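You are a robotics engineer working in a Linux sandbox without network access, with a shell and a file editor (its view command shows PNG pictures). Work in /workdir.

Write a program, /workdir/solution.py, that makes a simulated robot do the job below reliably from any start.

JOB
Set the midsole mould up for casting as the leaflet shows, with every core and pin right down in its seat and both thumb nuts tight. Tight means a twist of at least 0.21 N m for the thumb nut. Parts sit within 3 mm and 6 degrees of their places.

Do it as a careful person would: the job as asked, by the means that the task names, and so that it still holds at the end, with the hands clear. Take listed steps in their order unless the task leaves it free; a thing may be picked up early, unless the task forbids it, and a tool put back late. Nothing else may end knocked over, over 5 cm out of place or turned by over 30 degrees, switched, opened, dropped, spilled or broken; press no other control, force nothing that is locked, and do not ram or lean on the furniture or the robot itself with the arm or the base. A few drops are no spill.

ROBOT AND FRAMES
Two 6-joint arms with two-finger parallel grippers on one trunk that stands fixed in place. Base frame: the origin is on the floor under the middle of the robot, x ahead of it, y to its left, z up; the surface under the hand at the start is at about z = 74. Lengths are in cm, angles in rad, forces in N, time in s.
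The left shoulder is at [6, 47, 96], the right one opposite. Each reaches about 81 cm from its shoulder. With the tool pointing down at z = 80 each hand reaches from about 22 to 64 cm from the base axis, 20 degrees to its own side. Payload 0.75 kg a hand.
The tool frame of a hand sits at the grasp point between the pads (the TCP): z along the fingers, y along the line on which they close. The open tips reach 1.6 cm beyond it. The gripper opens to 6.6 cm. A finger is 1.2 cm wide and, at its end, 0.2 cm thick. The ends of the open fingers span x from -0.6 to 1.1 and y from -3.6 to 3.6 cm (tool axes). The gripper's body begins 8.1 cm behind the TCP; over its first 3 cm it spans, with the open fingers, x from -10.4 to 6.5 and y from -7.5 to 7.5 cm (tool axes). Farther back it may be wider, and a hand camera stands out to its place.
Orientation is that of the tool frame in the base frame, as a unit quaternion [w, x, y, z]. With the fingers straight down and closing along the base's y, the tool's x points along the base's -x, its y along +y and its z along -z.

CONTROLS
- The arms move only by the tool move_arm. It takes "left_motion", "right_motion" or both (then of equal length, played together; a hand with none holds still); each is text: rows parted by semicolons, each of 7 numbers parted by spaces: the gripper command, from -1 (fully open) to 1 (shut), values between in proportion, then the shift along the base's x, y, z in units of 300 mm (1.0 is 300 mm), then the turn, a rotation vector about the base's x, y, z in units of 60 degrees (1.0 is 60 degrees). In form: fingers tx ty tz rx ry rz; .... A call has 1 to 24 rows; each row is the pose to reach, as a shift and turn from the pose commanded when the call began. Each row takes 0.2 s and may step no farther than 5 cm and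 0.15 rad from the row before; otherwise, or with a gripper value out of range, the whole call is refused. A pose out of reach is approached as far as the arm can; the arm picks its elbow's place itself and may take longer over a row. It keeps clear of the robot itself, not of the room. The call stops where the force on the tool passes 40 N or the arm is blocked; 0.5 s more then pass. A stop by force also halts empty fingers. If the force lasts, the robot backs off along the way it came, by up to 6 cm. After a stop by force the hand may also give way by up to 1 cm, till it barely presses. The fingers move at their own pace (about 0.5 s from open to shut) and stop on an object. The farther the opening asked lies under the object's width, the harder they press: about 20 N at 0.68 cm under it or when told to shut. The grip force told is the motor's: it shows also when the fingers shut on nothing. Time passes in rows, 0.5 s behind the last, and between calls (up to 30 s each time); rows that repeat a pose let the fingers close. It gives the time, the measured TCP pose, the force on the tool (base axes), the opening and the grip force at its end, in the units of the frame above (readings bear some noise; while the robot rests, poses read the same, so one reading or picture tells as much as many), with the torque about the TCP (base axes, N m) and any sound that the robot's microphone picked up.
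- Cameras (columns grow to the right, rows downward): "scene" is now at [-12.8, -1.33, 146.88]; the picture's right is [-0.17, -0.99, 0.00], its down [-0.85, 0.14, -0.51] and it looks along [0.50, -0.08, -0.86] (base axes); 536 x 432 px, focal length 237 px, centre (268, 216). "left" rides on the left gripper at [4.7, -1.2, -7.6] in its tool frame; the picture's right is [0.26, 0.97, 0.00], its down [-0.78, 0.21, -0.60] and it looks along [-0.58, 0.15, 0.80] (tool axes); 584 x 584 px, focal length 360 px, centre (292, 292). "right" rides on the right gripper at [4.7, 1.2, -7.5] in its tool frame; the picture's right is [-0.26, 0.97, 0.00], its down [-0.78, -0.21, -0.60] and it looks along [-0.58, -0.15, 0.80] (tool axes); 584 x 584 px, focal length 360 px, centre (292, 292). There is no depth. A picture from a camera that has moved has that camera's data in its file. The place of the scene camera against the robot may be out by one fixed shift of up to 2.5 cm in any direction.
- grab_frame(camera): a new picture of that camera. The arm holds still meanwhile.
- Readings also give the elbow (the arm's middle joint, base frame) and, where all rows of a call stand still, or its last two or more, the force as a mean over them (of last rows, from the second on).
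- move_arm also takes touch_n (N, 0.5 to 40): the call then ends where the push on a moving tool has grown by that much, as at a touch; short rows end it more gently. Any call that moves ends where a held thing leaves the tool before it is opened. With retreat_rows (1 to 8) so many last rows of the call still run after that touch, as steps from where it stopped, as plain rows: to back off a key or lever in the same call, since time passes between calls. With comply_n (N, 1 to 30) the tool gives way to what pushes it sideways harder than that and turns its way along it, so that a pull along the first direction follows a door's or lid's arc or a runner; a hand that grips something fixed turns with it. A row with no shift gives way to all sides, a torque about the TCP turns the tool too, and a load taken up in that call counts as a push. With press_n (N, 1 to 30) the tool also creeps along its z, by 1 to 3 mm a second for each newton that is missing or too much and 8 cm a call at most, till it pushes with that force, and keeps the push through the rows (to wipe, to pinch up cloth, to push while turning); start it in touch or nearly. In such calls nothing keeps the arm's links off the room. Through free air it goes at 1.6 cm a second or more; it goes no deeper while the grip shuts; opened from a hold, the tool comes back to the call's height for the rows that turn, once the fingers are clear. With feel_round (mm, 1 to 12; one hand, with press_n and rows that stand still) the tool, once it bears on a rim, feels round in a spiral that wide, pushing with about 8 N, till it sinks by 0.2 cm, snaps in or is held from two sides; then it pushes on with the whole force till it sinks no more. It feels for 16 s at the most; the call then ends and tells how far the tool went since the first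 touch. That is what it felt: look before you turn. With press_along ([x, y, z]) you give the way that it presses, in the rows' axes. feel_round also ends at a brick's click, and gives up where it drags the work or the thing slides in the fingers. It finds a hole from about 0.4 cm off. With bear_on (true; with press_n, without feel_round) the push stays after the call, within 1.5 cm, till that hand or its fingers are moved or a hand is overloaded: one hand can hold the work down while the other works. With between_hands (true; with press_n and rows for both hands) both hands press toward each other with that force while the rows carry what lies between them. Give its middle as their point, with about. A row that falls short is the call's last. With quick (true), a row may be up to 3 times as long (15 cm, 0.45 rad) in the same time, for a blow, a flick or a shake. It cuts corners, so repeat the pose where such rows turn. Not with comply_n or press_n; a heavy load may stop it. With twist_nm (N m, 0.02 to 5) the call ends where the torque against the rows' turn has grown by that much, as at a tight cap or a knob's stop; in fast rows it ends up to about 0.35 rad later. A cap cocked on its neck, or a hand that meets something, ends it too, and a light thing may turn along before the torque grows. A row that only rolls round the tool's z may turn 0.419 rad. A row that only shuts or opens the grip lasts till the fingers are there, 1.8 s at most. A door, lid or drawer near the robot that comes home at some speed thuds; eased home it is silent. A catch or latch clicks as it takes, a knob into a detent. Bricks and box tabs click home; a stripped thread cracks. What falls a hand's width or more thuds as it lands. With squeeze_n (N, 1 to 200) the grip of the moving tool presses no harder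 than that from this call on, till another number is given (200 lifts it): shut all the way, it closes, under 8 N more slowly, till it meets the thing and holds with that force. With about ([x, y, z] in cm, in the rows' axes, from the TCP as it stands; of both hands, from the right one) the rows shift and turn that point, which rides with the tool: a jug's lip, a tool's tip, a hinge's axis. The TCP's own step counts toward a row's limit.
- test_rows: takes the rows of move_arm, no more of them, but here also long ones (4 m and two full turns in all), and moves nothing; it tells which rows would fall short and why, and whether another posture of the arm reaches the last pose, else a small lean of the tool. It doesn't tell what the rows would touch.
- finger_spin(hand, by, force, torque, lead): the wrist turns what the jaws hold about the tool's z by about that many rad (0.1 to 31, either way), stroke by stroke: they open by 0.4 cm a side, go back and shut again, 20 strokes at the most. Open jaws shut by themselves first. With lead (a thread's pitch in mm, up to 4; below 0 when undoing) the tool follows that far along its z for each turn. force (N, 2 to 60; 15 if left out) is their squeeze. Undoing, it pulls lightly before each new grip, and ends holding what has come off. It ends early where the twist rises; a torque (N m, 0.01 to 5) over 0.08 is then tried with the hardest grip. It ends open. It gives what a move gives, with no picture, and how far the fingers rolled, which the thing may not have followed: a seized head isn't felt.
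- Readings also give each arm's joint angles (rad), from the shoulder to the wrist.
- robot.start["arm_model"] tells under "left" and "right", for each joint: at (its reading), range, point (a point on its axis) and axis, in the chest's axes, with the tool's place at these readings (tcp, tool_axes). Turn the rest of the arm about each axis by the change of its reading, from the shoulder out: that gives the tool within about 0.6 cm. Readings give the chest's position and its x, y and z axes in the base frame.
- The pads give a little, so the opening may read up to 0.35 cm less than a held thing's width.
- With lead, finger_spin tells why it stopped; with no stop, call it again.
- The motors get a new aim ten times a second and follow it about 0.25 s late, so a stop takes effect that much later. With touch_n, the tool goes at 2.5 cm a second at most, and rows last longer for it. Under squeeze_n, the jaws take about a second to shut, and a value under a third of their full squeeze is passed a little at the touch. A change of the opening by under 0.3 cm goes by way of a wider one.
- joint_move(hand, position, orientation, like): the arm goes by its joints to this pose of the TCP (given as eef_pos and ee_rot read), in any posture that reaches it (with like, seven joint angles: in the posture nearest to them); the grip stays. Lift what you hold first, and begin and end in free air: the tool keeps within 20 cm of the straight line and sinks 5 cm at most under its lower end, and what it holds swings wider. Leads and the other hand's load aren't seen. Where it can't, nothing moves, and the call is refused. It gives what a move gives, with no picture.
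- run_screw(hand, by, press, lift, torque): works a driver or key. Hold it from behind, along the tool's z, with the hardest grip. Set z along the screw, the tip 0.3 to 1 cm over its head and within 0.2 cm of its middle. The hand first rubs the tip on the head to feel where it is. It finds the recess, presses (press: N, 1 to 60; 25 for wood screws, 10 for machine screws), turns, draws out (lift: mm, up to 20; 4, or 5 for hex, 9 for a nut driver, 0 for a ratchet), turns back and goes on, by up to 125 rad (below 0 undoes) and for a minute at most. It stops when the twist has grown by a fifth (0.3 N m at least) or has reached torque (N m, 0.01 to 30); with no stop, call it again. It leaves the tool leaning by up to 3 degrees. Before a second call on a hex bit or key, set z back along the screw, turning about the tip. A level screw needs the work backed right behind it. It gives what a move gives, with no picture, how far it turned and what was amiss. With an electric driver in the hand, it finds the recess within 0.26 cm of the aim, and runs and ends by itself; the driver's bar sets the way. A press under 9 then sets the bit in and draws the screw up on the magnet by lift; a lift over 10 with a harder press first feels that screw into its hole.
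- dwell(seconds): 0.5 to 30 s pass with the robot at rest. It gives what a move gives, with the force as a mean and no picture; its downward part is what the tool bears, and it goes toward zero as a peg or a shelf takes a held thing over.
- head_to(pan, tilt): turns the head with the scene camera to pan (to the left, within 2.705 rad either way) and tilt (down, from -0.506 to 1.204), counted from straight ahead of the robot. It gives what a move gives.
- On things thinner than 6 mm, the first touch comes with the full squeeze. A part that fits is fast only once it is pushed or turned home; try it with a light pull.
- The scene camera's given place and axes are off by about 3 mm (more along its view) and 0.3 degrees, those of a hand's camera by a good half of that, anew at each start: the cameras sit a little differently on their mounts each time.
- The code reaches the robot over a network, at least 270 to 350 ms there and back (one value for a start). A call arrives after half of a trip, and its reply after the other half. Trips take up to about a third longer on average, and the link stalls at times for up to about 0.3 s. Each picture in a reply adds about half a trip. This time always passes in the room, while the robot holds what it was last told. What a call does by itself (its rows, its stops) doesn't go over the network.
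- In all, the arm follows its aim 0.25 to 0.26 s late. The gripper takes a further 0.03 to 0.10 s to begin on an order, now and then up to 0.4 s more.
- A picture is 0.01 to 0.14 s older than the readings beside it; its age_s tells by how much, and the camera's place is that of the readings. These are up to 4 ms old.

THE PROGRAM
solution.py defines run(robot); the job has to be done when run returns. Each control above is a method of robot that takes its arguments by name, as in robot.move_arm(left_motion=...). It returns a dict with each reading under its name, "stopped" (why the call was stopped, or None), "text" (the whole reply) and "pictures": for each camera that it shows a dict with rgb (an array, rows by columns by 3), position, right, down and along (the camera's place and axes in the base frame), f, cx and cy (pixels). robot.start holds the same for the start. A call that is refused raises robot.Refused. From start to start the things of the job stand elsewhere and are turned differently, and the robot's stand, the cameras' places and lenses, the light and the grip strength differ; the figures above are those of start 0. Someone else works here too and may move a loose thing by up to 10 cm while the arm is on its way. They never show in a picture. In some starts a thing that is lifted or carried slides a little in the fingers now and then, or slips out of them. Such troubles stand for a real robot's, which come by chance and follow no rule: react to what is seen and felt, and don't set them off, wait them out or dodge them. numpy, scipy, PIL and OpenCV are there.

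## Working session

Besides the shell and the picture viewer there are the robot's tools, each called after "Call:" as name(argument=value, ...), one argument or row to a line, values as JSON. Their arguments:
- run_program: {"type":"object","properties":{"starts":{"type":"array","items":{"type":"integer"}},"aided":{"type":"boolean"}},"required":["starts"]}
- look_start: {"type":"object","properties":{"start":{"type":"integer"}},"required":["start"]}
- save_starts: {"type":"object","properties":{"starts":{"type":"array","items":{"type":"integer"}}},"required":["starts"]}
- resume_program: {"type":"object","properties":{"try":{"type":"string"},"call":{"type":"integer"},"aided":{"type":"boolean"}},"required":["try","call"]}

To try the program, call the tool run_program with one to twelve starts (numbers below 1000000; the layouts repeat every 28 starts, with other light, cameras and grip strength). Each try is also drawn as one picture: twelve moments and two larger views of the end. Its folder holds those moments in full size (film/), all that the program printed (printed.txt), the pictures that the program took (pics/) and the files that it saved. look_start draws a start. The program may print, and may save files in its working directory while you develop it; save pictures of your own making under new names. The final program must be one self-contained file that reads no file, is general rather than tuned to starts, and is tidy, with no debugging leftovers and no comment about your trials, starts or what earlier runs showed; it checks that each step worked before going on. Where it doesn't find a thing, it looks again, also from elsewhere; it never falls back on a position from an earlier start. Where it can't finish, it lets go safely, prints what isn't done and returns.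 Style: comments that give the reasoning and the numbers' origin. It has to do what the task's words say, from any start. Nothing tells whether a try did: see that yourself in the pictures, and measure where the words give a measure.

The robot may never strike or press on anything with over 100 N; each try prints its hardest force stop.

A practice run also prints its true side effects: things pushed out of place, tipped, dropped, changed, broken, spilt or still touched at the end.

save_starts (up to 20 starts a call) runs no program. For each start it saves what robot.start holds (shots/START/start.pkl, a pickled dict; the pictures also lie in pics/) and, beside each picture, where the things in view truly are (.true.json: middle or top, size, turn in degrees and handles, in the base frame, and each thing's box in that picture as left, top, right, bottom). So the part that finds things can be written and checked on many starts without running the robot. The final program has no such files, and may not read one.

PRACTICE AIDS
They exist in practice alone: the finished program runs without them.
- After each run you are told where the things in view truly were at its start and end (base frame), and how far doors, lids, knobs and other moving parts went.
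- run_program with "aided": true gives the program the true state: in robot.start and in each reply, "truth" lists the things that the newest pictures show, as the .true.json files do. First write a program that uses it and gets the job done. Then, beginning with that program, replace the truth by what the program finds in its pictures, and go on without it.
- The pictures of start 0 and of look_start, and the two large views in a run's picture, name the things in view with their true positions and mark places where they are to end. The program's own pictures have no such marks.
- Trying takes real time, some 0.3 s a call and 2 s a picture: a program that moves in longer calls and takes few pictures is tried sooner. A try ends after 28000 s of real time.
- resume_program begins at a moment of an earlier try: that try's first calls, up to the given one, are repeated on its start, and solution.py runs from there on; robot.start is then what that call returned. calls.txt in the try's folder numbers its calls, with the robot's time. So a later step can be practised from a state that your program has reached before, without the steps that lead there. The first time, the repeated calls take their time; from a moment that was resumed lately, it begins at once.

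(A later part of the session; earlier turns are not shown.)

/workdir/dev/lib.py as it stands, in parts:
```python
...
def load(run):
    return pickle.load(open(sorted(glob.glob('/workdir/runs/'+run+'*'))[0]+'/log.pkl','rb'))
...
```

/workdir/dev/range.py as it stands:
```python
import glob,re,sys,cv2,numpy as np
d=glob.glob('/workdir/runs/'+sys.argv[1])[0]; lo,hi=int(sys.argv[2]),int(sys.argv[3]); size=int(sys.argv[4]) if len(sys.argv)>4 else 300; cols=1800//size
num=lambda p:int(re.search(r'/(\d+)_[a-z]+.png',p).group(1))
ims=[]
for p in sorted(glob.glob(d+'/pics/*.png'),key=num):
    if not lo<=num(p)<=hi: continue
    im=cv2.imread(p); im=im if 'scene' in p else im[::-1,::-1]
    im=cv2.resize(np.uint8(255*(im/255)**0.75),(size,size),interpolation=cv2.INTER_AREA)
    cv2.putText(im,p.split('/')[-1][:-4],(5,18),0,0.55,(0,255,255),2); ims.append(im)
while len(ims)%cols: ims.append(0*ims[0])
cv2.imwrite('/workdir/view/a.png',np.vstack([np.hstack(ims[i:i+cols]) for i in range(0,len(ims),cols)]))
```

```bash
cd /workdir; sed -n 245,317p src/30_vision.py; cat src/50_bench.py
```

```text
            if seen.mean() < 0.85:
                return None
            strength = (seen * (top >= np.maximum(before, after)) * contrast ** 2 / (contrast ** 2 + 1.5) *
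                        np.where((chamfer < 0) | (chamfer > 3), 1.0, 0.03))
            # The unknowns: shifts in x and y, the turn, the size, and a slight stretch along the line of sight.
            flat, ahead = rim * (1, 1, 0), unit(inv(M)[:3, 3] * (1, 1, 0))
            motions = [*np.eye(3)[:2], np.cross(UP, flat), flat, np.outer(flat @ ahead, ahead)]
            jacobian, x = np.column_stack([100 * shown(0.01 * motion) for motion in motions]), np.zeros(5)
            for _ in range(6):
                weight = 4 * strength / (1 + ((miss - jacobian @ x) / 0.35) ** 2)
                info = jacobian.T @ (jacobian * weight[:, None]) + np.linalg.inv(spread(0.3, 0.3, 1.0, 0.02, 0.002))
                x = np.linalg.solve(info, jacobian.T @ (weight * miss))
            T = T @ upright((x[0], x[1], 0), x[2])
            table[:, :2] *= 1 + x[3]
        return yaw_of(T)

    # ---- colours

    def hue(self, name):
        """The pixels whose hue is nearest to the one named. Those that are nearly black have none, nor has the grey of
        the rack and the mould's base, which is far darker than the bench."""
        if self.hues is None:
            light = np.log(self.blurred(0.9) + 6)
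            ratios = light[..., None, ::2] - light[..., None, 1:2]
            self.hues = np.square(ratios - np.float32(list(HUES.values()))).sum(-1).argmin(-1)
            self.hues[light.max(-1) < np.log(32)] = -1
            light, bench = light.mean(-1), self.hue("bench")
            self.hues[self.hue("steel") & (light < light[bench].sum() / (bench.sum() + 1) - 0.5)] = -1
        return self.hues == list(HUES).index(name)

    def patches(self, mask, least=4):
        """The middle and the area (px) of each connected piece of a mask."""
        _, _, stats, middles = cv2.connectedComponentsWithStats(mask.astype(np.uint8))
        return [(middle, area) for middle, area in zip(middles[1:], stats[1:, cv2.CC_STAT_AREA]) if area >= least]

    def cover(self, solids):
        """The pixels that the solids take up."""
        mask = np.zeros(self.rgb.shape[:2], np.uint8)
        for solid in solids:
            points = apply(inv(self.camera), solid.points)
            if points[:, 2].min() > 0.5:
                cv2.fillConvexPoly(mask, cv2.convexHull((8 * self.pixels(points)).astype(np.int32)), 1, shift=3)
        return mask > 0

    # ---- the whole bench, from above

    GRID = np.dstack(np.meshgrid(np.arange(10, 95, 0.4), np.arange(-75, 75, 0.4)))

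    def from_above(self, image, height):
        pixels = self.project(np.dstack([self.GRID, np.full(self.GRID.shape[:2], height)]))
        return cv2.remap(image, pixels.astype(np.float32), None, cv2.INTER_LINEAR, borderMode=cv2.BORDER_REPLICATE)

    def search(self, shape, level, height, count=12):
        """Likely poses of a shape whose frame lies at this height, from its edges at the given level in that frame.
        They are laid over the view from above in all places and at all turns."""
        table = shape(np.array([0, 0, 1e3]))
        table = table[np.abs(table[:, 2] - level) < 0.01]
        light = np.log(self.from_above(self.blurred(0.8) @ np.float32(GREY), height + level) + 20)
        slopes = np.dstack(np.gradient(cv2.GaussianBlur(light, (0, 0), 1.0))[::-1])
        slopes /= np.linalg.norm(slopes, axis=-1, keepdims=True) + 0.04
        yaws, scores = np.arange(0, 2 * np.pi, np.pi / 45), []
        for yaw in yaws:
            turned, kernel = edges_at(upright((0, 0, 0), yaw), table), np.zeros((121, 121, 2), np.float32)
            x, y = (turned[:, :2] / 0.4 + 60.5).astype(int).T
            np.add.at(kernel, (y, x), unit(turned[:, 6:8]))
            scores.append(sum(cv2.filter2D(slopes[..., k], -1, kernel[..., k]) for k in (0, 1)))
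        scores, poses = np.array(scores), []
        best, turn = scores.max(0), scores.argmax(0)
        for _ in range(count):
            cell = np.unravel_index(best.argmax(), best.shape)
            poses.append(upright((*self.GRID[cell], height), yaws[turn[cell]]))
            best[np.linalg.norm(self.GRID - self.GRID[cell], axis=-1) < 3] = -np.inf
        return poses


# ---------------------------------------------------------------- what is where

class Part:
    def __init__(self, kind, T, vague=False, racked=False):
        self.kind, self.T, self.racked = kind, T, racked
        self.vague = vague          # not yet made out from near by
        self.loose = True           # neither in a hand nor in its seat
        self.yaw_doubt = 0.3
        self.looks = 0              # how often it was looked at in vain
        self.missed = []            # the tool's poses in which it couldn't be taken

    @property
    def middle(self):
        return apply(self.T, self.kind.body.middle)

    @property
    def doubtful(self):
        """A patch of colour on top of the mould is mostly a reflection."""
        return self.kind in LUMPS.values() and self.T[2, 3] > BENCH + 1

    def doubt(self):
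        """Has the part made out anew before it is handled."""
        self.loose, self.vague, self.looks = True, True, 1

    @property
    def hulls(self):
        return [hull.at(self.T) for hull in self.kind.hulls]


def resting(T, centre, shift, height, lean, yaw):
    """A covariance for a shape at T from doubts along and about the bench's axes through a centre."""
    A = adjoint(inv(T) @ pose(centre))
    return A @ spread(shift, shift, height, lean, lean, yaw) @ A.T


def scattered(T, reach, step, yaws=(0.0,)):
    offsets = np.arange(-reach, reach + 1e-6, step)
    return [pose((x, y, 0)) @ pose(T[:3, 3], rotm(UP * yaw) @ T[:3, :3])
            for x in offsets for y in offsets for yaw in yaws]


def levelled(T, height):
    return upright((*T[:2, 3], height), yaw_of(T))


class Bench:
    """All that is known of the things on the bench."""

    def __init__(self):
        self.mould = self.rack = self.leaflet = self.top = None
        self.rack_known = False     # from near by
        self.parts = []

    def solids(self, without=None, block=(MOULD_BLOCK,)):
        return ([solid.at(self.mould) for solid in [*block, MOULD_BASE, *STUD_SOLIDS]] +
                [RACK_BLOCK.at(self.rack), RACK_TABS.at(self.rack), LEAFLET_WEDGE.at(self.leaflet)] +
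                [hull for part in self.parts if part is not without and not part.doubtful for hull in part.hulls])

    def screens(self, part):
        """What may hide a part. Bodies that it would stand in are left out, but for those with holes for it."""
        return [solid for solid in self.solids(part, MOULD_PIECES) if solid.radius > 5 or solid.gap(part.middle) > 0.7]

    def surfaces(self, without=None, block=(MOULD_BLOCK,)):
        """The bodies that are wide enough for a part to lie on."""
        return [solid for solid in self.solids(without, block) if 5 < solid.radius < 20]

    def level_under(self, point, without=None):
        tops = [(solid.points[:, 2].max(), solid) for solid in self.surfaces(without)]
        level = max([BENCH] + [top for top, solid in tops if solid.gap(np.r_[point[:2], top - 0.1]) < 0])
        x, y, _ = apply(inv(self.mould), point)
        if level < self.mould[2, 3] + 0.1 and cv2.pointPolygonTest(CAVITY_OUTLINE, (x, y), False) > 0:
            return self.mould[2, 3] + FLOOR
        return level

    def bears(self, points):
        """Whether the bench's top lies under all these points."""
        cells = np.round((np.atleast_2d(points)[:, :2] - View.GRID[0, 0]) / 0.4).astype(int)
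        return (cells >= 0).all() and (cells < self.top.shape[::-1]).all() and self.top[cells[:, 1], cells[:, 0]].all()

    # ---- from the head's camera

    @staticmethod
    def locate(view, shape, level, height, taken):
        """The places where a large flat thing seems to lie, other than those taken; the likeliest first."""
        fits = []
        for T in view.search(shape, level, height):
            for start in (T, T @ upright((0, 0, 0), np.pi)):
                if all(apart(start, other) > 9 for other in taken):
                    fits.append(view.fit(shape, start, spread(1, 1, 0.3, 0.005, 0.005, 0.06), rounds=((3, 0.8),) * 3))
        return sorted((fit for fit in fits if fit.share > 0.35), key=lambda fit: -fit.score)

    def lay_out(self, view, wrong):
        """Finds the mould, the bench's outline, the leaflet and the rack; tells whether mould and rack were there.
        The mould isn't looked for at the places known to be wrong."""
        moulds = self.locate(view, mould_edges, 0, BENCH + MOULD_HEIGHT, wrong)
        plates = self.locate(view, PLATE.edges, PLATE_THICKNESS, BENCH, [])
        if not moulds:
            return False

        def with_plate(mould):
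            """Mould and plate look alike from afar, so they are given out together."""
            return mould.score + max([0] + [plate.score for plate in plates if apart(plate.T, mould.T) > 9])

        self.mould = levelled(max(moulds, key=with_plate).T, BENCH + MOULD_HEIGHT)
        # The bench is the piece of its colour round the mould, with the holes filled that the things make in it.
        # Its legs are darker.
        green = view.from_above(view.hue("bench").astype(np.uint8), BENCH) > 0
        light = view.from_above(view.blurred(0.9)[..., 1], BENCH)
        near = np.linalg.norm(View.GRID - self.mould[:2, 3], axis=-1) < 25
        if not (green & near).any():
            return False
        green &= light > 0.7 * np.median(light[green & near])
        _, pieces = cv2.connectedComponents(cv2.morphologyEx(green.astype(np.uint8), cv2.MORPH_OPEN, np.ones((7, 7))))
        piece = np.isin(pieces, pieces[near & (pieces > 0)]).astype(np.uint8)
        top = cv2.fillConvexPoly(np.zeros_like(piece), cv2.convexHull(cv2.findNonZero(piece)), 1)
        self.top = cv2.erode(top, np.ones((7, 7))) > 0
        # The leaflet faces the robot from behind the mould. Unseen, it is taken to stand as near as it could.
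        behind = upright((self.mould[0, 3] + 8, self.mould[1, 3], BENCH), -np.pi / 2)
        poses = [T for T in scattered(behind, 24, 1.0, np.arange(-0.4, 0.41, 0.05)) if T[0, 3] >= behind[0, 3] - 1]
        fits = [view.fit(lambda eye: LEAFLET_EDGES, T, spread(1, 1, 0.5, 0.02, 0.005, 0.05), rounds=View.NARROW)
                for T in view.best_of(lambda eye: LEAFLET_EDGES, poses, 1.5, 5, 3.0)]
        best = max(fits, key=lambda fit: fit.count)
        self.leaflet = levelled(best.T, BENCH) if best.share > 0.5 else behind
        return self.find_rack(view)

    def find_rack(self, view):
        """The black rack is told from the black hands by the crowd of red heads at one end of it."""
        height = BENCH + RACK_HEIGHT
        heads = [view.on_level(pixel, height + 0.9) for pixel, _ in view.patches(view.hue("red"), 2)]
        heads = np.array([head for head in heads if self.bears(head) and
                          np.isinf(LEAFLET_WEDGE.at(self.leaflet).hit(view.camera[:3, 3], head - view.camera[:3, 3]))])
        if len(heads) < 2:
            return False
        close = np.linalg.norm(heads - heads[:, None], axis=-1) < 9.5
        crowd = heads[close[close.sum(1).argmax()]].mean(0)
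        among = pose(-np.mean([place for kind, place in RACK_PLACES if kind is PIN], axis=0) * (1, 1, 0))
        fits = []
        for yaw in np.arange(0, 6.28, np.pi / 4):
            poses = scattered(upright((*crowd[:2], height), yaw), 2.0, 0.5, np.arange(-0.4, 0.41, 0.05)) @ among
            fits += [view.fit(rack_edges, T, spread(1, 1, 0.3, 0.005, 0.005, 0.06), rounds=View.NARROW)
                     for T in view.best_of(rack_edges, poses, 1.2, 2, 1.5)]
        best = max(fits, key=lambda fit: fit.count)
        if best.share < 0.35:
            return False
        self.rack = levelled(best.T, height)
        self.parts = [Part(kind, self.rack @ pose(place), racked=True) for kind, place in RACK_PLACES]
        return True

    def move_rack(self, T):
        for part in self.parts:
            if part.racked:
                part.T = T @ inv(self.rack) @ part.T
        self.rack = T

    def find_plate(self, view):
        for fit in self.locate(view, PLATE.edges, PLATE_THICKNESS, BENCH, [self.mould, self.rack])[:1]:
            self.parts = [part for part in self.parts if part.kind is not PLATE]
            self.parts.append(Part(PLATE, levelled(fit.T, BENCH), vague=True))

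    # ---- small parts

    def shows(self, view, points, without=None):
        """Which of these points a picture shows in the open."""
        pixels, depth = view.project(points), apply(inv(view.camera), points)[:, 2]
        view.depth = view.hand
        shown = view.inside(pixels, 25) & view.in_sight(pixels, depth) & (depth > 5)
        for solid in self.solids(without):
            shown &= ~solid.hides(points, view.camera[:3, 3], 0.3) | (solid.gap(points) < 0.3)
        return shown

    def shows_part(self, view, part):
        crown = 0.4 * np.array([(0, 0, 1), (1, 0, 1), (-1, 0, 1), (0, 1, 1), (0, -1, 1)])
        return apart(view.camera, part.T) < 40 and self.shows(view, part.middle + crown, part).all()

    def ground(self, view, pixel):
        """The point that a patch of colour stands for, and the level under it; None for the leaflet's pictures and
        for what lies off the bench."""
        eye, end = view.camera[:3, 3], view.on_level(pixel, BENCH)
        share = min([1.0] + [solid.hit(eye, end - eye, 0.3) for solid in self.surfaces()])
        board = LEAFLET_WEDGE.at(self.leaflet).hit(eye, end - eye, 0.5)
        if board < share and (1 - board) * (eye[2] - BENCH) > 2.8:
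            return None
        level = self.level_under(eye + share * (end - eye))
        point = view.on_level(pixel, level + 0.9)
        return (point, level) if self.bears(point) else None

    def notice(self, view):
        """Drops the loose parts that a picture shows to be gone, and adds those that have turned up."""
        eye = view.camera[:3, 3]
        for hue in ("red", "brass", "blue", "green"):
            patches = view.patches(view.hue(hue))

            def belongs(pixel, part):
                """The head's camera may be 2 cm off, that of a hand a few mm."""
                distance = np.linalg.norm(part.middle - eye)
                ray = unit(view.camera[:3, :3] @ view.rays(pixel))
                leeway = 0.02 * distance + (1.5 if part.vague else 0.0)
                return np.linalg.norm(np.cross(ray, part.middle - eye)) < part.kind.body.radius * 0.8 + leeway

            for part in [part for part in self.parts if part.kind.hue == hue and part.loose]:
                if self.shows_part(view, part) and not any(belongs(pixel, part) for pixel, _ in patches):
                    self.parts.remove(part)
            for pixel, area in sorted(patches, key=lambda patch: -patch[1]):
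                owners = [part for part in self.parts if part.kind.hue == hue and belongs(pixel, part)]
                ground = self.ground(view, pixel) if all(part.vague for part in owners) else None
                if ground is None:
                    continue
                point, level = ground
                if not 0.5 < area * (apply(inv(view.camera), point)[2] / view.f) ** 2 < 20:
                    continue
                lump = Part(LUMPS[hue], upright((*point[:2], level)), vague=True)
                for owner in owners:
                    self.parts.remove(owner)
                    lump.looks, lump.missed = max(lump.looks, owner.looks), lump.missed + owner.missed
                plain = level == BENCH and apart(view.camera, lump.T) < 30 and self.shows_part(view, lump)
                self.parts.append(plain and self.identify(view, hue, pixel) or lump)

    def notice_guide(self, view, points):
        """A guide pin has the mould's own colour, so its outline is tried all round the points that are shown."""
        view.blocked_by(self.solids(block=MOULD_PIECES))
        places = np.array([T for point in points for T in scattered(pose(point - UP), 1.44, 0.32)])
        turns = [upright((0, 0, 0), yaw) @ rest for rest in GUIDE.rests
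                 for yaw in np.arange(0, 0.1 if rest[2, 2] > 0.5 else np.pi, np.pi / 16)]
        fits = [view.fit(GUIDE.edges, T, resting(T, apply(T, GUIDE.body.middle), 0.5, 1.0, 0.15, 0.2))
                for turn in turns for T in view.best_of(GUIDE.edges, places @ turn, 2.5, 3, 1.5)]
        known = [part.middle for part in self.parts if part.kind is GUIDE]
        fits = [fit for fit in fits if fit.share > 0.5 and fit.count > 30 and
                all(np.linalg.norm(apply(fit.T, GUIDE.body.middle) - middle) > 1.5 for middle in known)]
        likenesses = [self.likeness(view, GUIDE, fit, view.hue("steel")) for fit in fits]
        if max(likenesses, default=0) > 0.5:
            self.parts.append(Part(GUIDE, fits[np.argmax(likenesses)].T, vague=True))

    def likeness(self, view, kind, fit, mask):
        """From 0 to 1: how well a fit's edges lie, and how well it covers the patch of its colour."""
        cover = view.cover([solid.at(fit.T) for solid in ([kind.body] if kind is PIN else kind.solids)])
        near = cv2.dilate(cover.astype(np.uint8), np.ones((25, 25))) > 0
        return (fit.share + (cover & mask).sum() / ((cover | mask & near).sum() + 1)) / 2

    @staticmethod
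    def rested(view, hue, pixel, level):
        """The kinds and poses in which what shows at a pixel could rest on a level."""
        for kind in (kind for kind in COLOURED if kind.hue == hue):
            for turn in kind.restings:
                middle = turn @ kind.body.middle
                T = pose(view.on_level(pixel, level + middle[2] - (kind.points @ turn[2]).min()) - middle, turn)
                # Dark walls are missing from a patch, so its middle may be some millimetres off.
                yield kind, *view.best_of(kind.edges, scattered(T, 0.9, 0.15), 2.0, 1, 0)

    def identify(self, view, hue, pixel):
        """The part that a patch of colour is, if it clearly stands upright on the bench. One picture can't tell
        more."""
        view.blocked_by(self.surfaces(block=MOULD_PIECES))
        best, most = None, 0.72
        for kind, T in self.rested(view, hue, pixel, BENCH):
            cov = resting(T, apply(T, kind.body.middle), 0.5, 0.04, 0.005, 0.3)
            fit = view.fit(kind.edges, T, cov, rounds=View.WIDE[1:])
            likeness = self.likeness(view, kind, fit, view.hue(hue)) - 0.03 * (T[2, 2] < 0.9)
            if likeness > most:
                best, most = Part(kind, fit.T) if T[2, 2] > 0.9 else None, likeness
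        return best

    def guesses(self, views, masks, lump):
        """Kinds and poses to try for something vague, and whether they may lean."""
        if lump.kind is GUIDE:
            # It may lean on something, or have dropped straight into a hole.
            places = np.array([raised(T, height) for T in scattered(pose(lump.middle), 1.5, 0.3)
                               for height in np.arange(-4, 2.1, 0.4)])
            across = unit(np.cross(lump.T[:3, 2] + (0.01, 0, 0), UP))
            turns = [pose(rotation=rotm(across * lean)) @ pose(-lump.middle) @ lump.T
                     for lean in np.arange(-0.6, 0.7, 0.2)]
            return [(GUIDE, T, True) for turn in turns
                    for T in views[0].best_of(GUIDE.edges, places @ turn, 3.0, 3, 0.5, views[1:])]
        # Its middle is where the lines of sight to its patches meet.
        weight, pull = 0.01 * np.eye(3), 0.01 * lump.middle
        for view, mask in zip(views, masks):
            eye = view.camera[:3, 3]
            rays = [unit(view.camera[:3, :3] @ view.rays(pixel)) for pixel, _ in view.patches(mask, 150)]
            offs = [np.linalg.norm(np.cross(ray, lump.middle - eye)) for ray in rays]
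            if min(offs, default=np.inf) < 2.5:
                across = np.eye(3) - np.outer(*[rays[np.argmin(offs)]] * 2)
                weight, pull = weight + across, pull + across @ eye
        if np.trace(weight) < 1:
            return []
        hue, centre = lump.kind.hue, np.linalg.solve(weight, pull)
        places = np.array([raised(T, height) for T in scattered(pose(centre), 0.4, 0.2)
                           for height in np.arange(-0.8, 0.3, 0.2)])
        level = list(self.rested(views[0], hue, views[0].project(centre), self.level_under(centre)))
        level += [(kind, self.rack @ pose(place)) for kind, place in RACK_PLACES
                  if kind.hue == hue and np.linalg.norm(apply(self.rack, place + kind.body.middle) - centre) < 1.5]
        leaning = [(kind, *views[0].best_of(kind.edges, places @ pose(-turn @ kind.body.middle, turn), 3.0, 1, 0,
                                            views[1:]))
                   for kind in COLOURED if kind.hue == hue for turn in kind.leanings]
        return [(*guess, False) for guess in level] + [(*guess, True) for guess in leaning]

    def make_out(self, views, lump):
        """Puts in the place of something vague the part that fits several pictures best, at any lean, if one does."""
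        self.parts.remove(lump)
        alike = [hull for part in self.parts if part.kind.hue == lump.kind.hue and not part.vague
                 for hull in part.hulls]
        masks = [view.hue(lump.kind.hue) & ~view.cover(alike if lump.kind is not GUIDE else []) for view in views]
        surfaces, best, most = self.surfaces(block=MOULD_PIECES), None, 0.55
        for view in views:
            view.blocked_by(self.screens(lump))
        for kind, T, leaning in self.guesses(views, masks, lump):
            cov = resting(T, apply(T, kind.body.middle), 0.4, *((0.4, 0.3) if leaning else (0.04, 0.005)), 0.3)
            T = views[0].fit(kind.edges, T, cov, rounds=View.WIDE[:3] + View.WIDE[2:3], others=views[1:]).T
            # Each picture's own pose is a little off.
            fits = [view.fit(kind.edges, T, spread(0.06, 0.06, 0.06, 0.01, 0.01, 0.01), rounds=View.NARROW)
                    for view in views]
            likeness = np.average([self.likeness(view, kind, fit, mask) for view, fit, mask in zip(views, fits, masks)],
                                  weights=[fit.in_sight + 1 for fit in fits])
            # It has to rest on something. Only what stands upright can reach into that, by a hole.
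            points = apply(T, kind.points)
            gaps = [points[:, 2].min() - BENCH] + [solid.gap(points).min() for solid in surfaces]
            likeness -= 0.3 * max(min(gaps) - 0.3, -0.2 - (gaps[0] if abs(T[2, 2]) > 0.9 else min(gaps)), 0)
            # More freedom always makes for a somewhat better fit.
            likeness -= 0.04 * (leaning and kind is not GUIDE)
            if likeness > most and sum(fit.count for fit in fits) > 30:
                best, most = Part(kind, T), likeness
        if best is None and lump.kind is not GUIDE:
            lump.looks = 3
            self.parts.append(lump)
        elif best is not None:
            if best.kind.stem is None and best.T[2, 2] < 0:
                best.T = best.T @ pose(UP * best.kind.height, rotm((np.pi, 0, 0)))
            points = apply(best.T, best.kind.points)
            lowest = points[points[:, 2].argmin()]
            gap = lowest[2] - self.level_under(lowest)
            # Where it nearly touches what lies under it, it is taken to touch.
            best.T, best.yaw_doubt, best.missed = raised(best.T, -gap * (abs(gap) < 0.3)), 0.05, lump.missed
            self.parts.append(best)

    def measure(self, view, part, doubt, reach=1.2):
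        """Fits a loose part anew, up to reach from where it was. Tells whether it was there. One that lies may be
        propped up a little, and less of its outline shows against its shadow."""
        kind, T, lying = part.kind, part.T, abs(part.T[2, 2]) < 0.7
        view.blocked_by(self.screens(part))
        starts = [T] + view.best_of(kind.edges, scattered(T, reach, reach / 8), 2.0, 3, 0.4)
        cov = doubt + resting(T, part.middle, reach / 2, 0.04, 0.04 if lying else 0.005, part.yaw_doubt)
        fit = view.best_fit(kind.edges, T, cov, starts)
        if fit.share < (0.38 if lying else 0.5):
            return False
        part.T, part.vague = fit.T, False
        return True
```

```bash
cd /workdir; python3 dev/range.py 038_start517 45 56 580; grep -E "COCK|flat|SETBACK|height|TAKE" runs/038_start523/trace.txt runs/038_start515/trace.txt
```

```text
runs/038_start523/trace.txt:  14     0 TAKE arch core right cost 6.1 tilt0.70 az0.12 st2.6 | tilt0.70 az-0.01 st0.3 tip [0.  0.2 0.9] 
runs/038_start523/trace.txt:  23     0 COCK [-0.35   0.004  0.   ]
runs/038_start523/trace.txt:  35     0    height arch core None 0.48/26 yaw -0.2 TRUE [58.3, -5.5, 77.3] y-89 t38
runs/038_start523/trace.txt:  37     0    height arch core None 0.37/23 yaw -0.2 TRUE [58.3, -5.5, 77.3] y-89 t38
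runs/038_start523/trace.txt:  39     0    height arch core -0.3 0.62/37 yaw -0.0 TRUE [58.3, -5.5, 77.3] y-89 t38
runs/038_start523/trace.txt:  45     0    flat False TRUE [58.3, -5.5, 77.3] y-89 t38 [('0.59', '0.009', '-0.03'), ('0.60', '0.002', '-0.02'), ('0.45', '0.014', '-0.05')]
runs/038_start523/trace.txt:  45     0 SETBACK in confirm : the arch core isn't down in its seat
runs/038_start523/trace.txt:  53     0 TAKE arch core right cost 2.7 tilt0.66 az0.02 st0.2 | tilt-0.09 az-0.01 st0.0 tip [-0.  -0.   0.9] RELAY [ 42. -23.]
runs/038_start523/trace.txt:  65   163 TAKE arch core right cost 7.5 tilt0.79 az-1.58 st0.6 | tilt0.79 az1.56 st2.7 tip [0.  0.  1.1] 
runs/038_start523/trace.txt:  72   178 SETBACK in take : the arch core lies on its side
runs/038_start523/trace.txt:  74   182 TAKE arch core right cost 8.9 tilt-0.70 az3.11 st0.8 | tilt0.87 az1.56 st1.1 tip [0.  0.  1.1] RELAY [ 42. -23.]
runs/038_start523/trace.txt:  87   219 TAKE arch core right cost 7.6 tilt0.79 az3.13 st0.6 | tilt0.79 az1.56 st2.7 tip [0.  0.  1.1] 
runs/038_start523/trace.txt: 132     0    height arch core -0.4 0.91/36 yaw -179.3 TRUE [58.2, -5.7, 77.2] y90 t180
runs/038_start523/trace.txt: 135     0    flat True TRUE [58.2, -5.7, 77.2] y90 t180 [('0.93', '-0.004', '-0.09')]
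runs/038_start515/trace.txt:  14     0 TAKE arch core right cost 0.6 tilt0.17 az-1.12 st0.3 | tilt0.17 az0.53 st0.1 tip [0.1 0.  0.6] RELAY [ 39. -23.]
runs/038_start515/trace.txt:  16     0 SETBACK in take : the arch core isn't where it was
runs/038_start515/trace.txt:  30     0 TAKE arch core right cost 0.6 tilt0.17 az-1.05 st0.3 | tilt0.17 az0.53 st0.1 tip [0.1 0.  0.6] RELAY [ 39. -23.]
runs/038_start515/trace.txt:  43   116 TAKE arch core right cost 23.8 tilt0.70 az-1.04 st0.6 | tilt0.70 az0.01 st0.5 tip [0.  0.2 0.9] 
runs/038_start515/trace.txt:  52     0 COCK [0.3   0.002 0.   ]
runs/038_start515/trace.txt:  64     0    height arch core None 0.46/26 yaw -0.6 TRUE [58.3, -5.6, 77.3] y90 t37
runs/038_start515/trace.txt:  66     0    height arch core None 0.37/22 yaw -0.6 TRUE [58.3, -5.6, 77.3] y90 t37
runs/038_start515/trace.txt:  68     0    height arch core None 0.49/30 yaw -0.6 TRUE [58.3, -5.6, 77.3] y90 t37
runs/038_start515/trace.txt:  70     0    height arch core None 0.45/29 yaw -0.6 TRUE [58.3, -5.6, 77.3] y90 t37
runs/038_start515/trace.txt:  70     0 SETBACK in confirm : the arch core isn't down in its seat
runs/038_start515/trace.txt:  78     0 TAKE arch core right cost 26.0 tilt0.97 az0.10 st0.8 | tilt0.61 az0.01 st1.1 tip [0.  0.  1.1] 
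runs/038_start515/trace.txt:  80     0 SETBACK in take : the arch core isn't where it was
runs/038_start515/trace.txt: 138     0 TAKE arch core right cost 2.7 tilt0.73 az0.01 st0.4 | tilt0.17 az1.58 st0.1 tip [0.  0.  0.9] RELAY [ 39. -20.]
runs/038_start515/trace.txt: 157   483 TAKE arch core right cost 23.8 tilt0.70 az-1.56 st0.6 | tilt0.70 az0.01 st0.5 tip [0.  0.2 0.9] 
runs/038_start515/trace.txt: 199     0    height arch core -0.4 0.90/49 yaw 0.1 TRUE [58.2, -5.7, 77.0] y-90 t0
runs/038_start515/trace.txt: 201     0    flat True TRUE [58.2, -5.7, 77.0] y-90 t0 [('0.98', '-0.014', '-0.09')]
```

View /workdir/view/a.png

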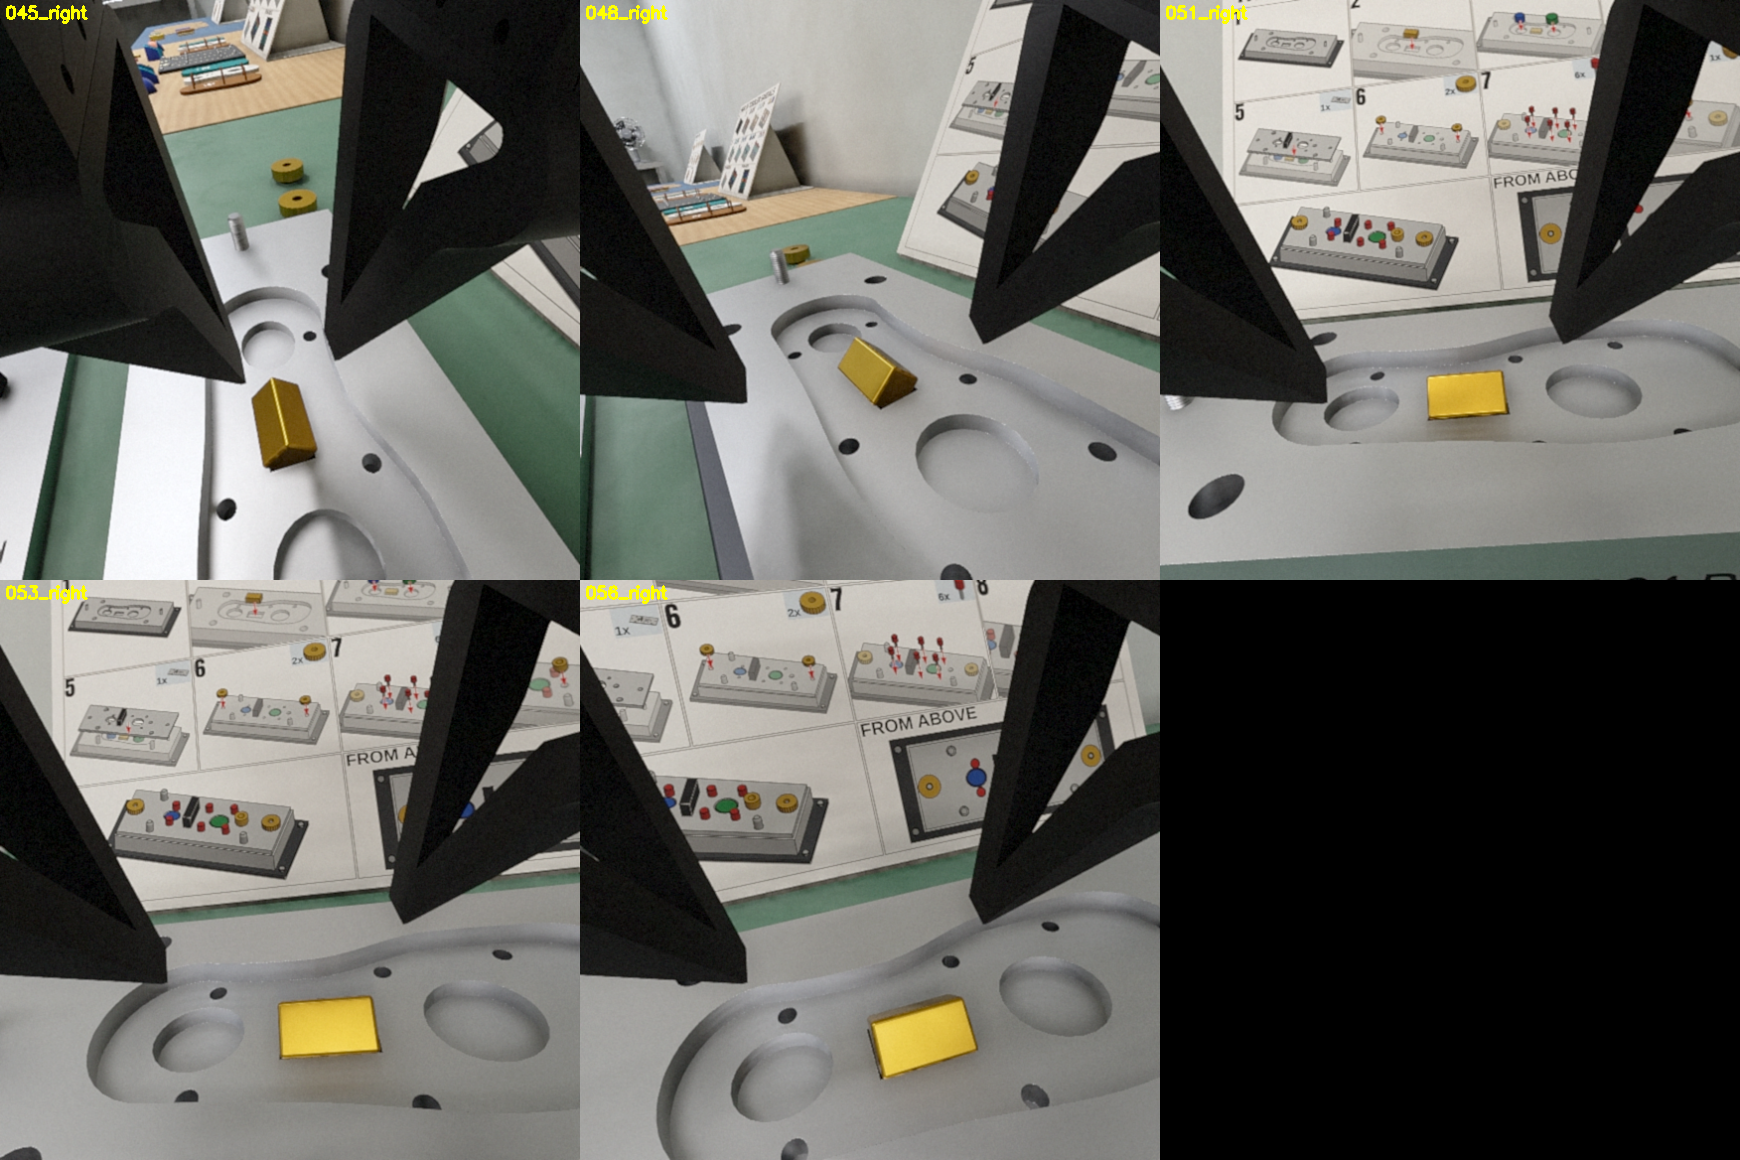

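```bash
cd /workdir; cat dev/lib.py | head -60; ls /tmp/arch | wc -l; python3 - <<'E'
import pickle
L=pickle.load(open('/workdir/runs/038_start523/log.pkl','rb'))
for n in (0,35,72,135):
    T=L[n]['out'].get('truth'); T=(T['things'] if isinstance(T,dict) else T) or []
    print(n,[t for t in T if t['name']=='arch core'])
E
```

```text
import glob,pickle,json,sys
_src=''.join(open(f).read() for f in sorted(glob.glob('/workdir/src/*.py')))
import os; open('/tmp/all_src%d.py'%os.getpid(),'w').write(_src); os.replace('/tmp/all_src%d.py'%os.getpid(),'/tmp/all_src.py')
exec(compile(_src,'/tmp/all_src.py','exec'))
np.set_printoptions(precision=3,suppress=True,linewidth=200)
def overlay(v,items,crop=None,sc=2,gamma=0.7):
    """items: (shape,T) ; returns upright BGR"""
    im=cv2.resize(np.uint8(255*(np.clip(v.rgb[...,::-1],0,255)/255)**gamma),None,fx=sc,fy=sc,interpolation=cv2.INTER_CUBIC); allp=[]
    for shape,T in items:
        M=inv(v.camera)@T; t=shape(inv(M)[:3,3]); px,n,d=v.lay(M,t); ok=(d>2)&v.inside(px)&v.in_sight(px,d)
        if ok.sum()==0: continue
        off,w=v.seek(t[ok],px[ok],n[ok],d[ok],2.5,0.9); allp.append(px[ok])
        for u,o,ww in zip(px[ok],off,w): cv2.circle(im,tuple(((u+0.5)*sc*4-2).astype(int)),4,(0,255,0) if abs(o)<1.3 and ww>0.023 else (255,0,255),-1,shift=2)
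    if crop and allp:
        c=(np.vstack(allp).min(0)+np.vstack(allp).max(0))/2*sc; im=cv2.getRectSubPix(im,(crop,crop),tuple(map(float,c)))
    return im[::-1,::-1].copy()
def sheet(ims,cols,out='/workdir/view/a.png'):
    ims=list(ims)
    while len(ims)%cols: ims.append(0*ims[0])
    cv2.imwrite(out,np.vstack([np.hstack(ims[i:i+cols]) for i in range(0,len(ims),cols)]))
def load(run):
    return pickle.load(open(sorted(glob.glob('/workdir/runs/'+run+'*'))[0]+'/log.pkl','rb'))
def view_of(e,camera=None):
    k,p=next(iter(e['out']['pictures'].items())); v=View(dict(p,rgb=cv2.imdecode(e['jpg'][k],1)))
    if camera is not None: v.camera=camera
    return v
def zoom(v,p,half=2.4,size=300,gamma=0.7,marks=()):
    c=v.project(np.array(p,float)); r=half*v.f/apply(inv(v.camera),p)[2]; s=size/(2*r)
    A=np.array([[-s,0,size/2+s*c[0]],[0,-s,size/2+s*c[1]]])
    im=cv2.warpAffine(np.uint8(255*(np.clip(v.rgb[...,::-1],0,255)/255)**gamma),A,(size,size),flags=cv2.INTER_CUBIC)
    for P,col in marks:
        for u in v.project(P): cv2.circle(im,tuple(((A@np.r_[u,1])*4).astype(int)),4,col,-1,shift=2)
    return im
def scatter(x,y,title='',size=280,c=None):
    im=np.full((size,size,3),255,np.uint8); x=np.array(x); y=np.array(y); lx,hx,ly,hy=x.min(),x.max()+1e-9,y.min(),y.max()+1e-9
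    P=lambda a,b:(int(10+(a-lx)/(hx-lx)*(size-20)),int(size-15-(b-ly)/(hy-ly)*(size-45)))
    cv2.line(im,P(0,ly),P(0,hy),(200,200,200)); cv2.line(im,P(lx,0),P(hx,0),(200,200,200))
    for i,(a,b) in enumerate(zip(x,y)):
        s=i/len(x) if c is None else c[i]; cv2.circle(im,P(a,b),2,(int(255*(1-s)),0,int(255*s)),-1)
    cv2.putText(im,title,(2,12),0,0.42,(0,0,0)); cv2.putText(im,'x %.1f..%.1f y %.2f..%.2f'%(lx,hx,ly,hy),(2,size-3),0,0.4,(0,90,0)); return im
def state(name):
    K={k.name:k for k in COLOURED+[GUIDE,PLATE]+list(LUMPS.values())}
    class U(pickle.Unpickler):
        def persistent_load(self,p): return None if p[0]=='robot' else K[p[1]] if p[0]=='kind' else K[p[1]].edges
        def find_class(self,m,n): return globals()[n] if m in('__main__','builtins') and n in globals() else super().find_class(m,n)
    return U(open('/tmp/state/%s.pkl'%name,'rb')).load()
_state=state
def state(name):
    j=_state(name)
    for p in j.bench.parts: p.__dict__.setdefault('missed',[])
    return j
KINDS={k.name:k for k in COLOURED+[GUIDE,PLATE]+list(LUMPS.values())}
def recs(run):
    d=sorted(glob.glob('/workdir/runs/'+run))[0]; R,top=pickle.load(open(d+'/rec.pkl','rb')); return R,top,pickle.load(open(d+'/log.pkl','rb'))
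def bench_of(r,top):
    b=Bench(); b.mould,b.rack,b.leaflet,b.top=r['mould'],r['rack'],r['leaflet'],top
    for n,T,loose,vague in r['parts']:
        p=Part(KINDS[n],T,vague); p.loose=loose; b.parts.append(p)
    return b
def rview(L,r):
85
0 [{'name': 'arch core', 'centre': [42.2, -33.4, 74.6], 'size': [2.6, 1.4, 1.3], 'yaw': -82.0, 'tilt': 0, 'foot_top_z': [74.0, 75.3]}]
35 [{'name': 'arch core', 'centre': [58.3, -5.5, 77.3], 'size': [2.6, 1.4, 1.3], 'yaw': -89.0, 'tilt': 38, 'foot_top_z': [76.3, 78.2]}]
72 [{'name': 'arch core', 'centre': [39.7, -22.4, 74.7], 'size': [2.6, 1.4, 1.3], 'yaw': -91.0, 'tilt': 90, 'foot_top_z': [74.0, 75.4]}]
135 []
```

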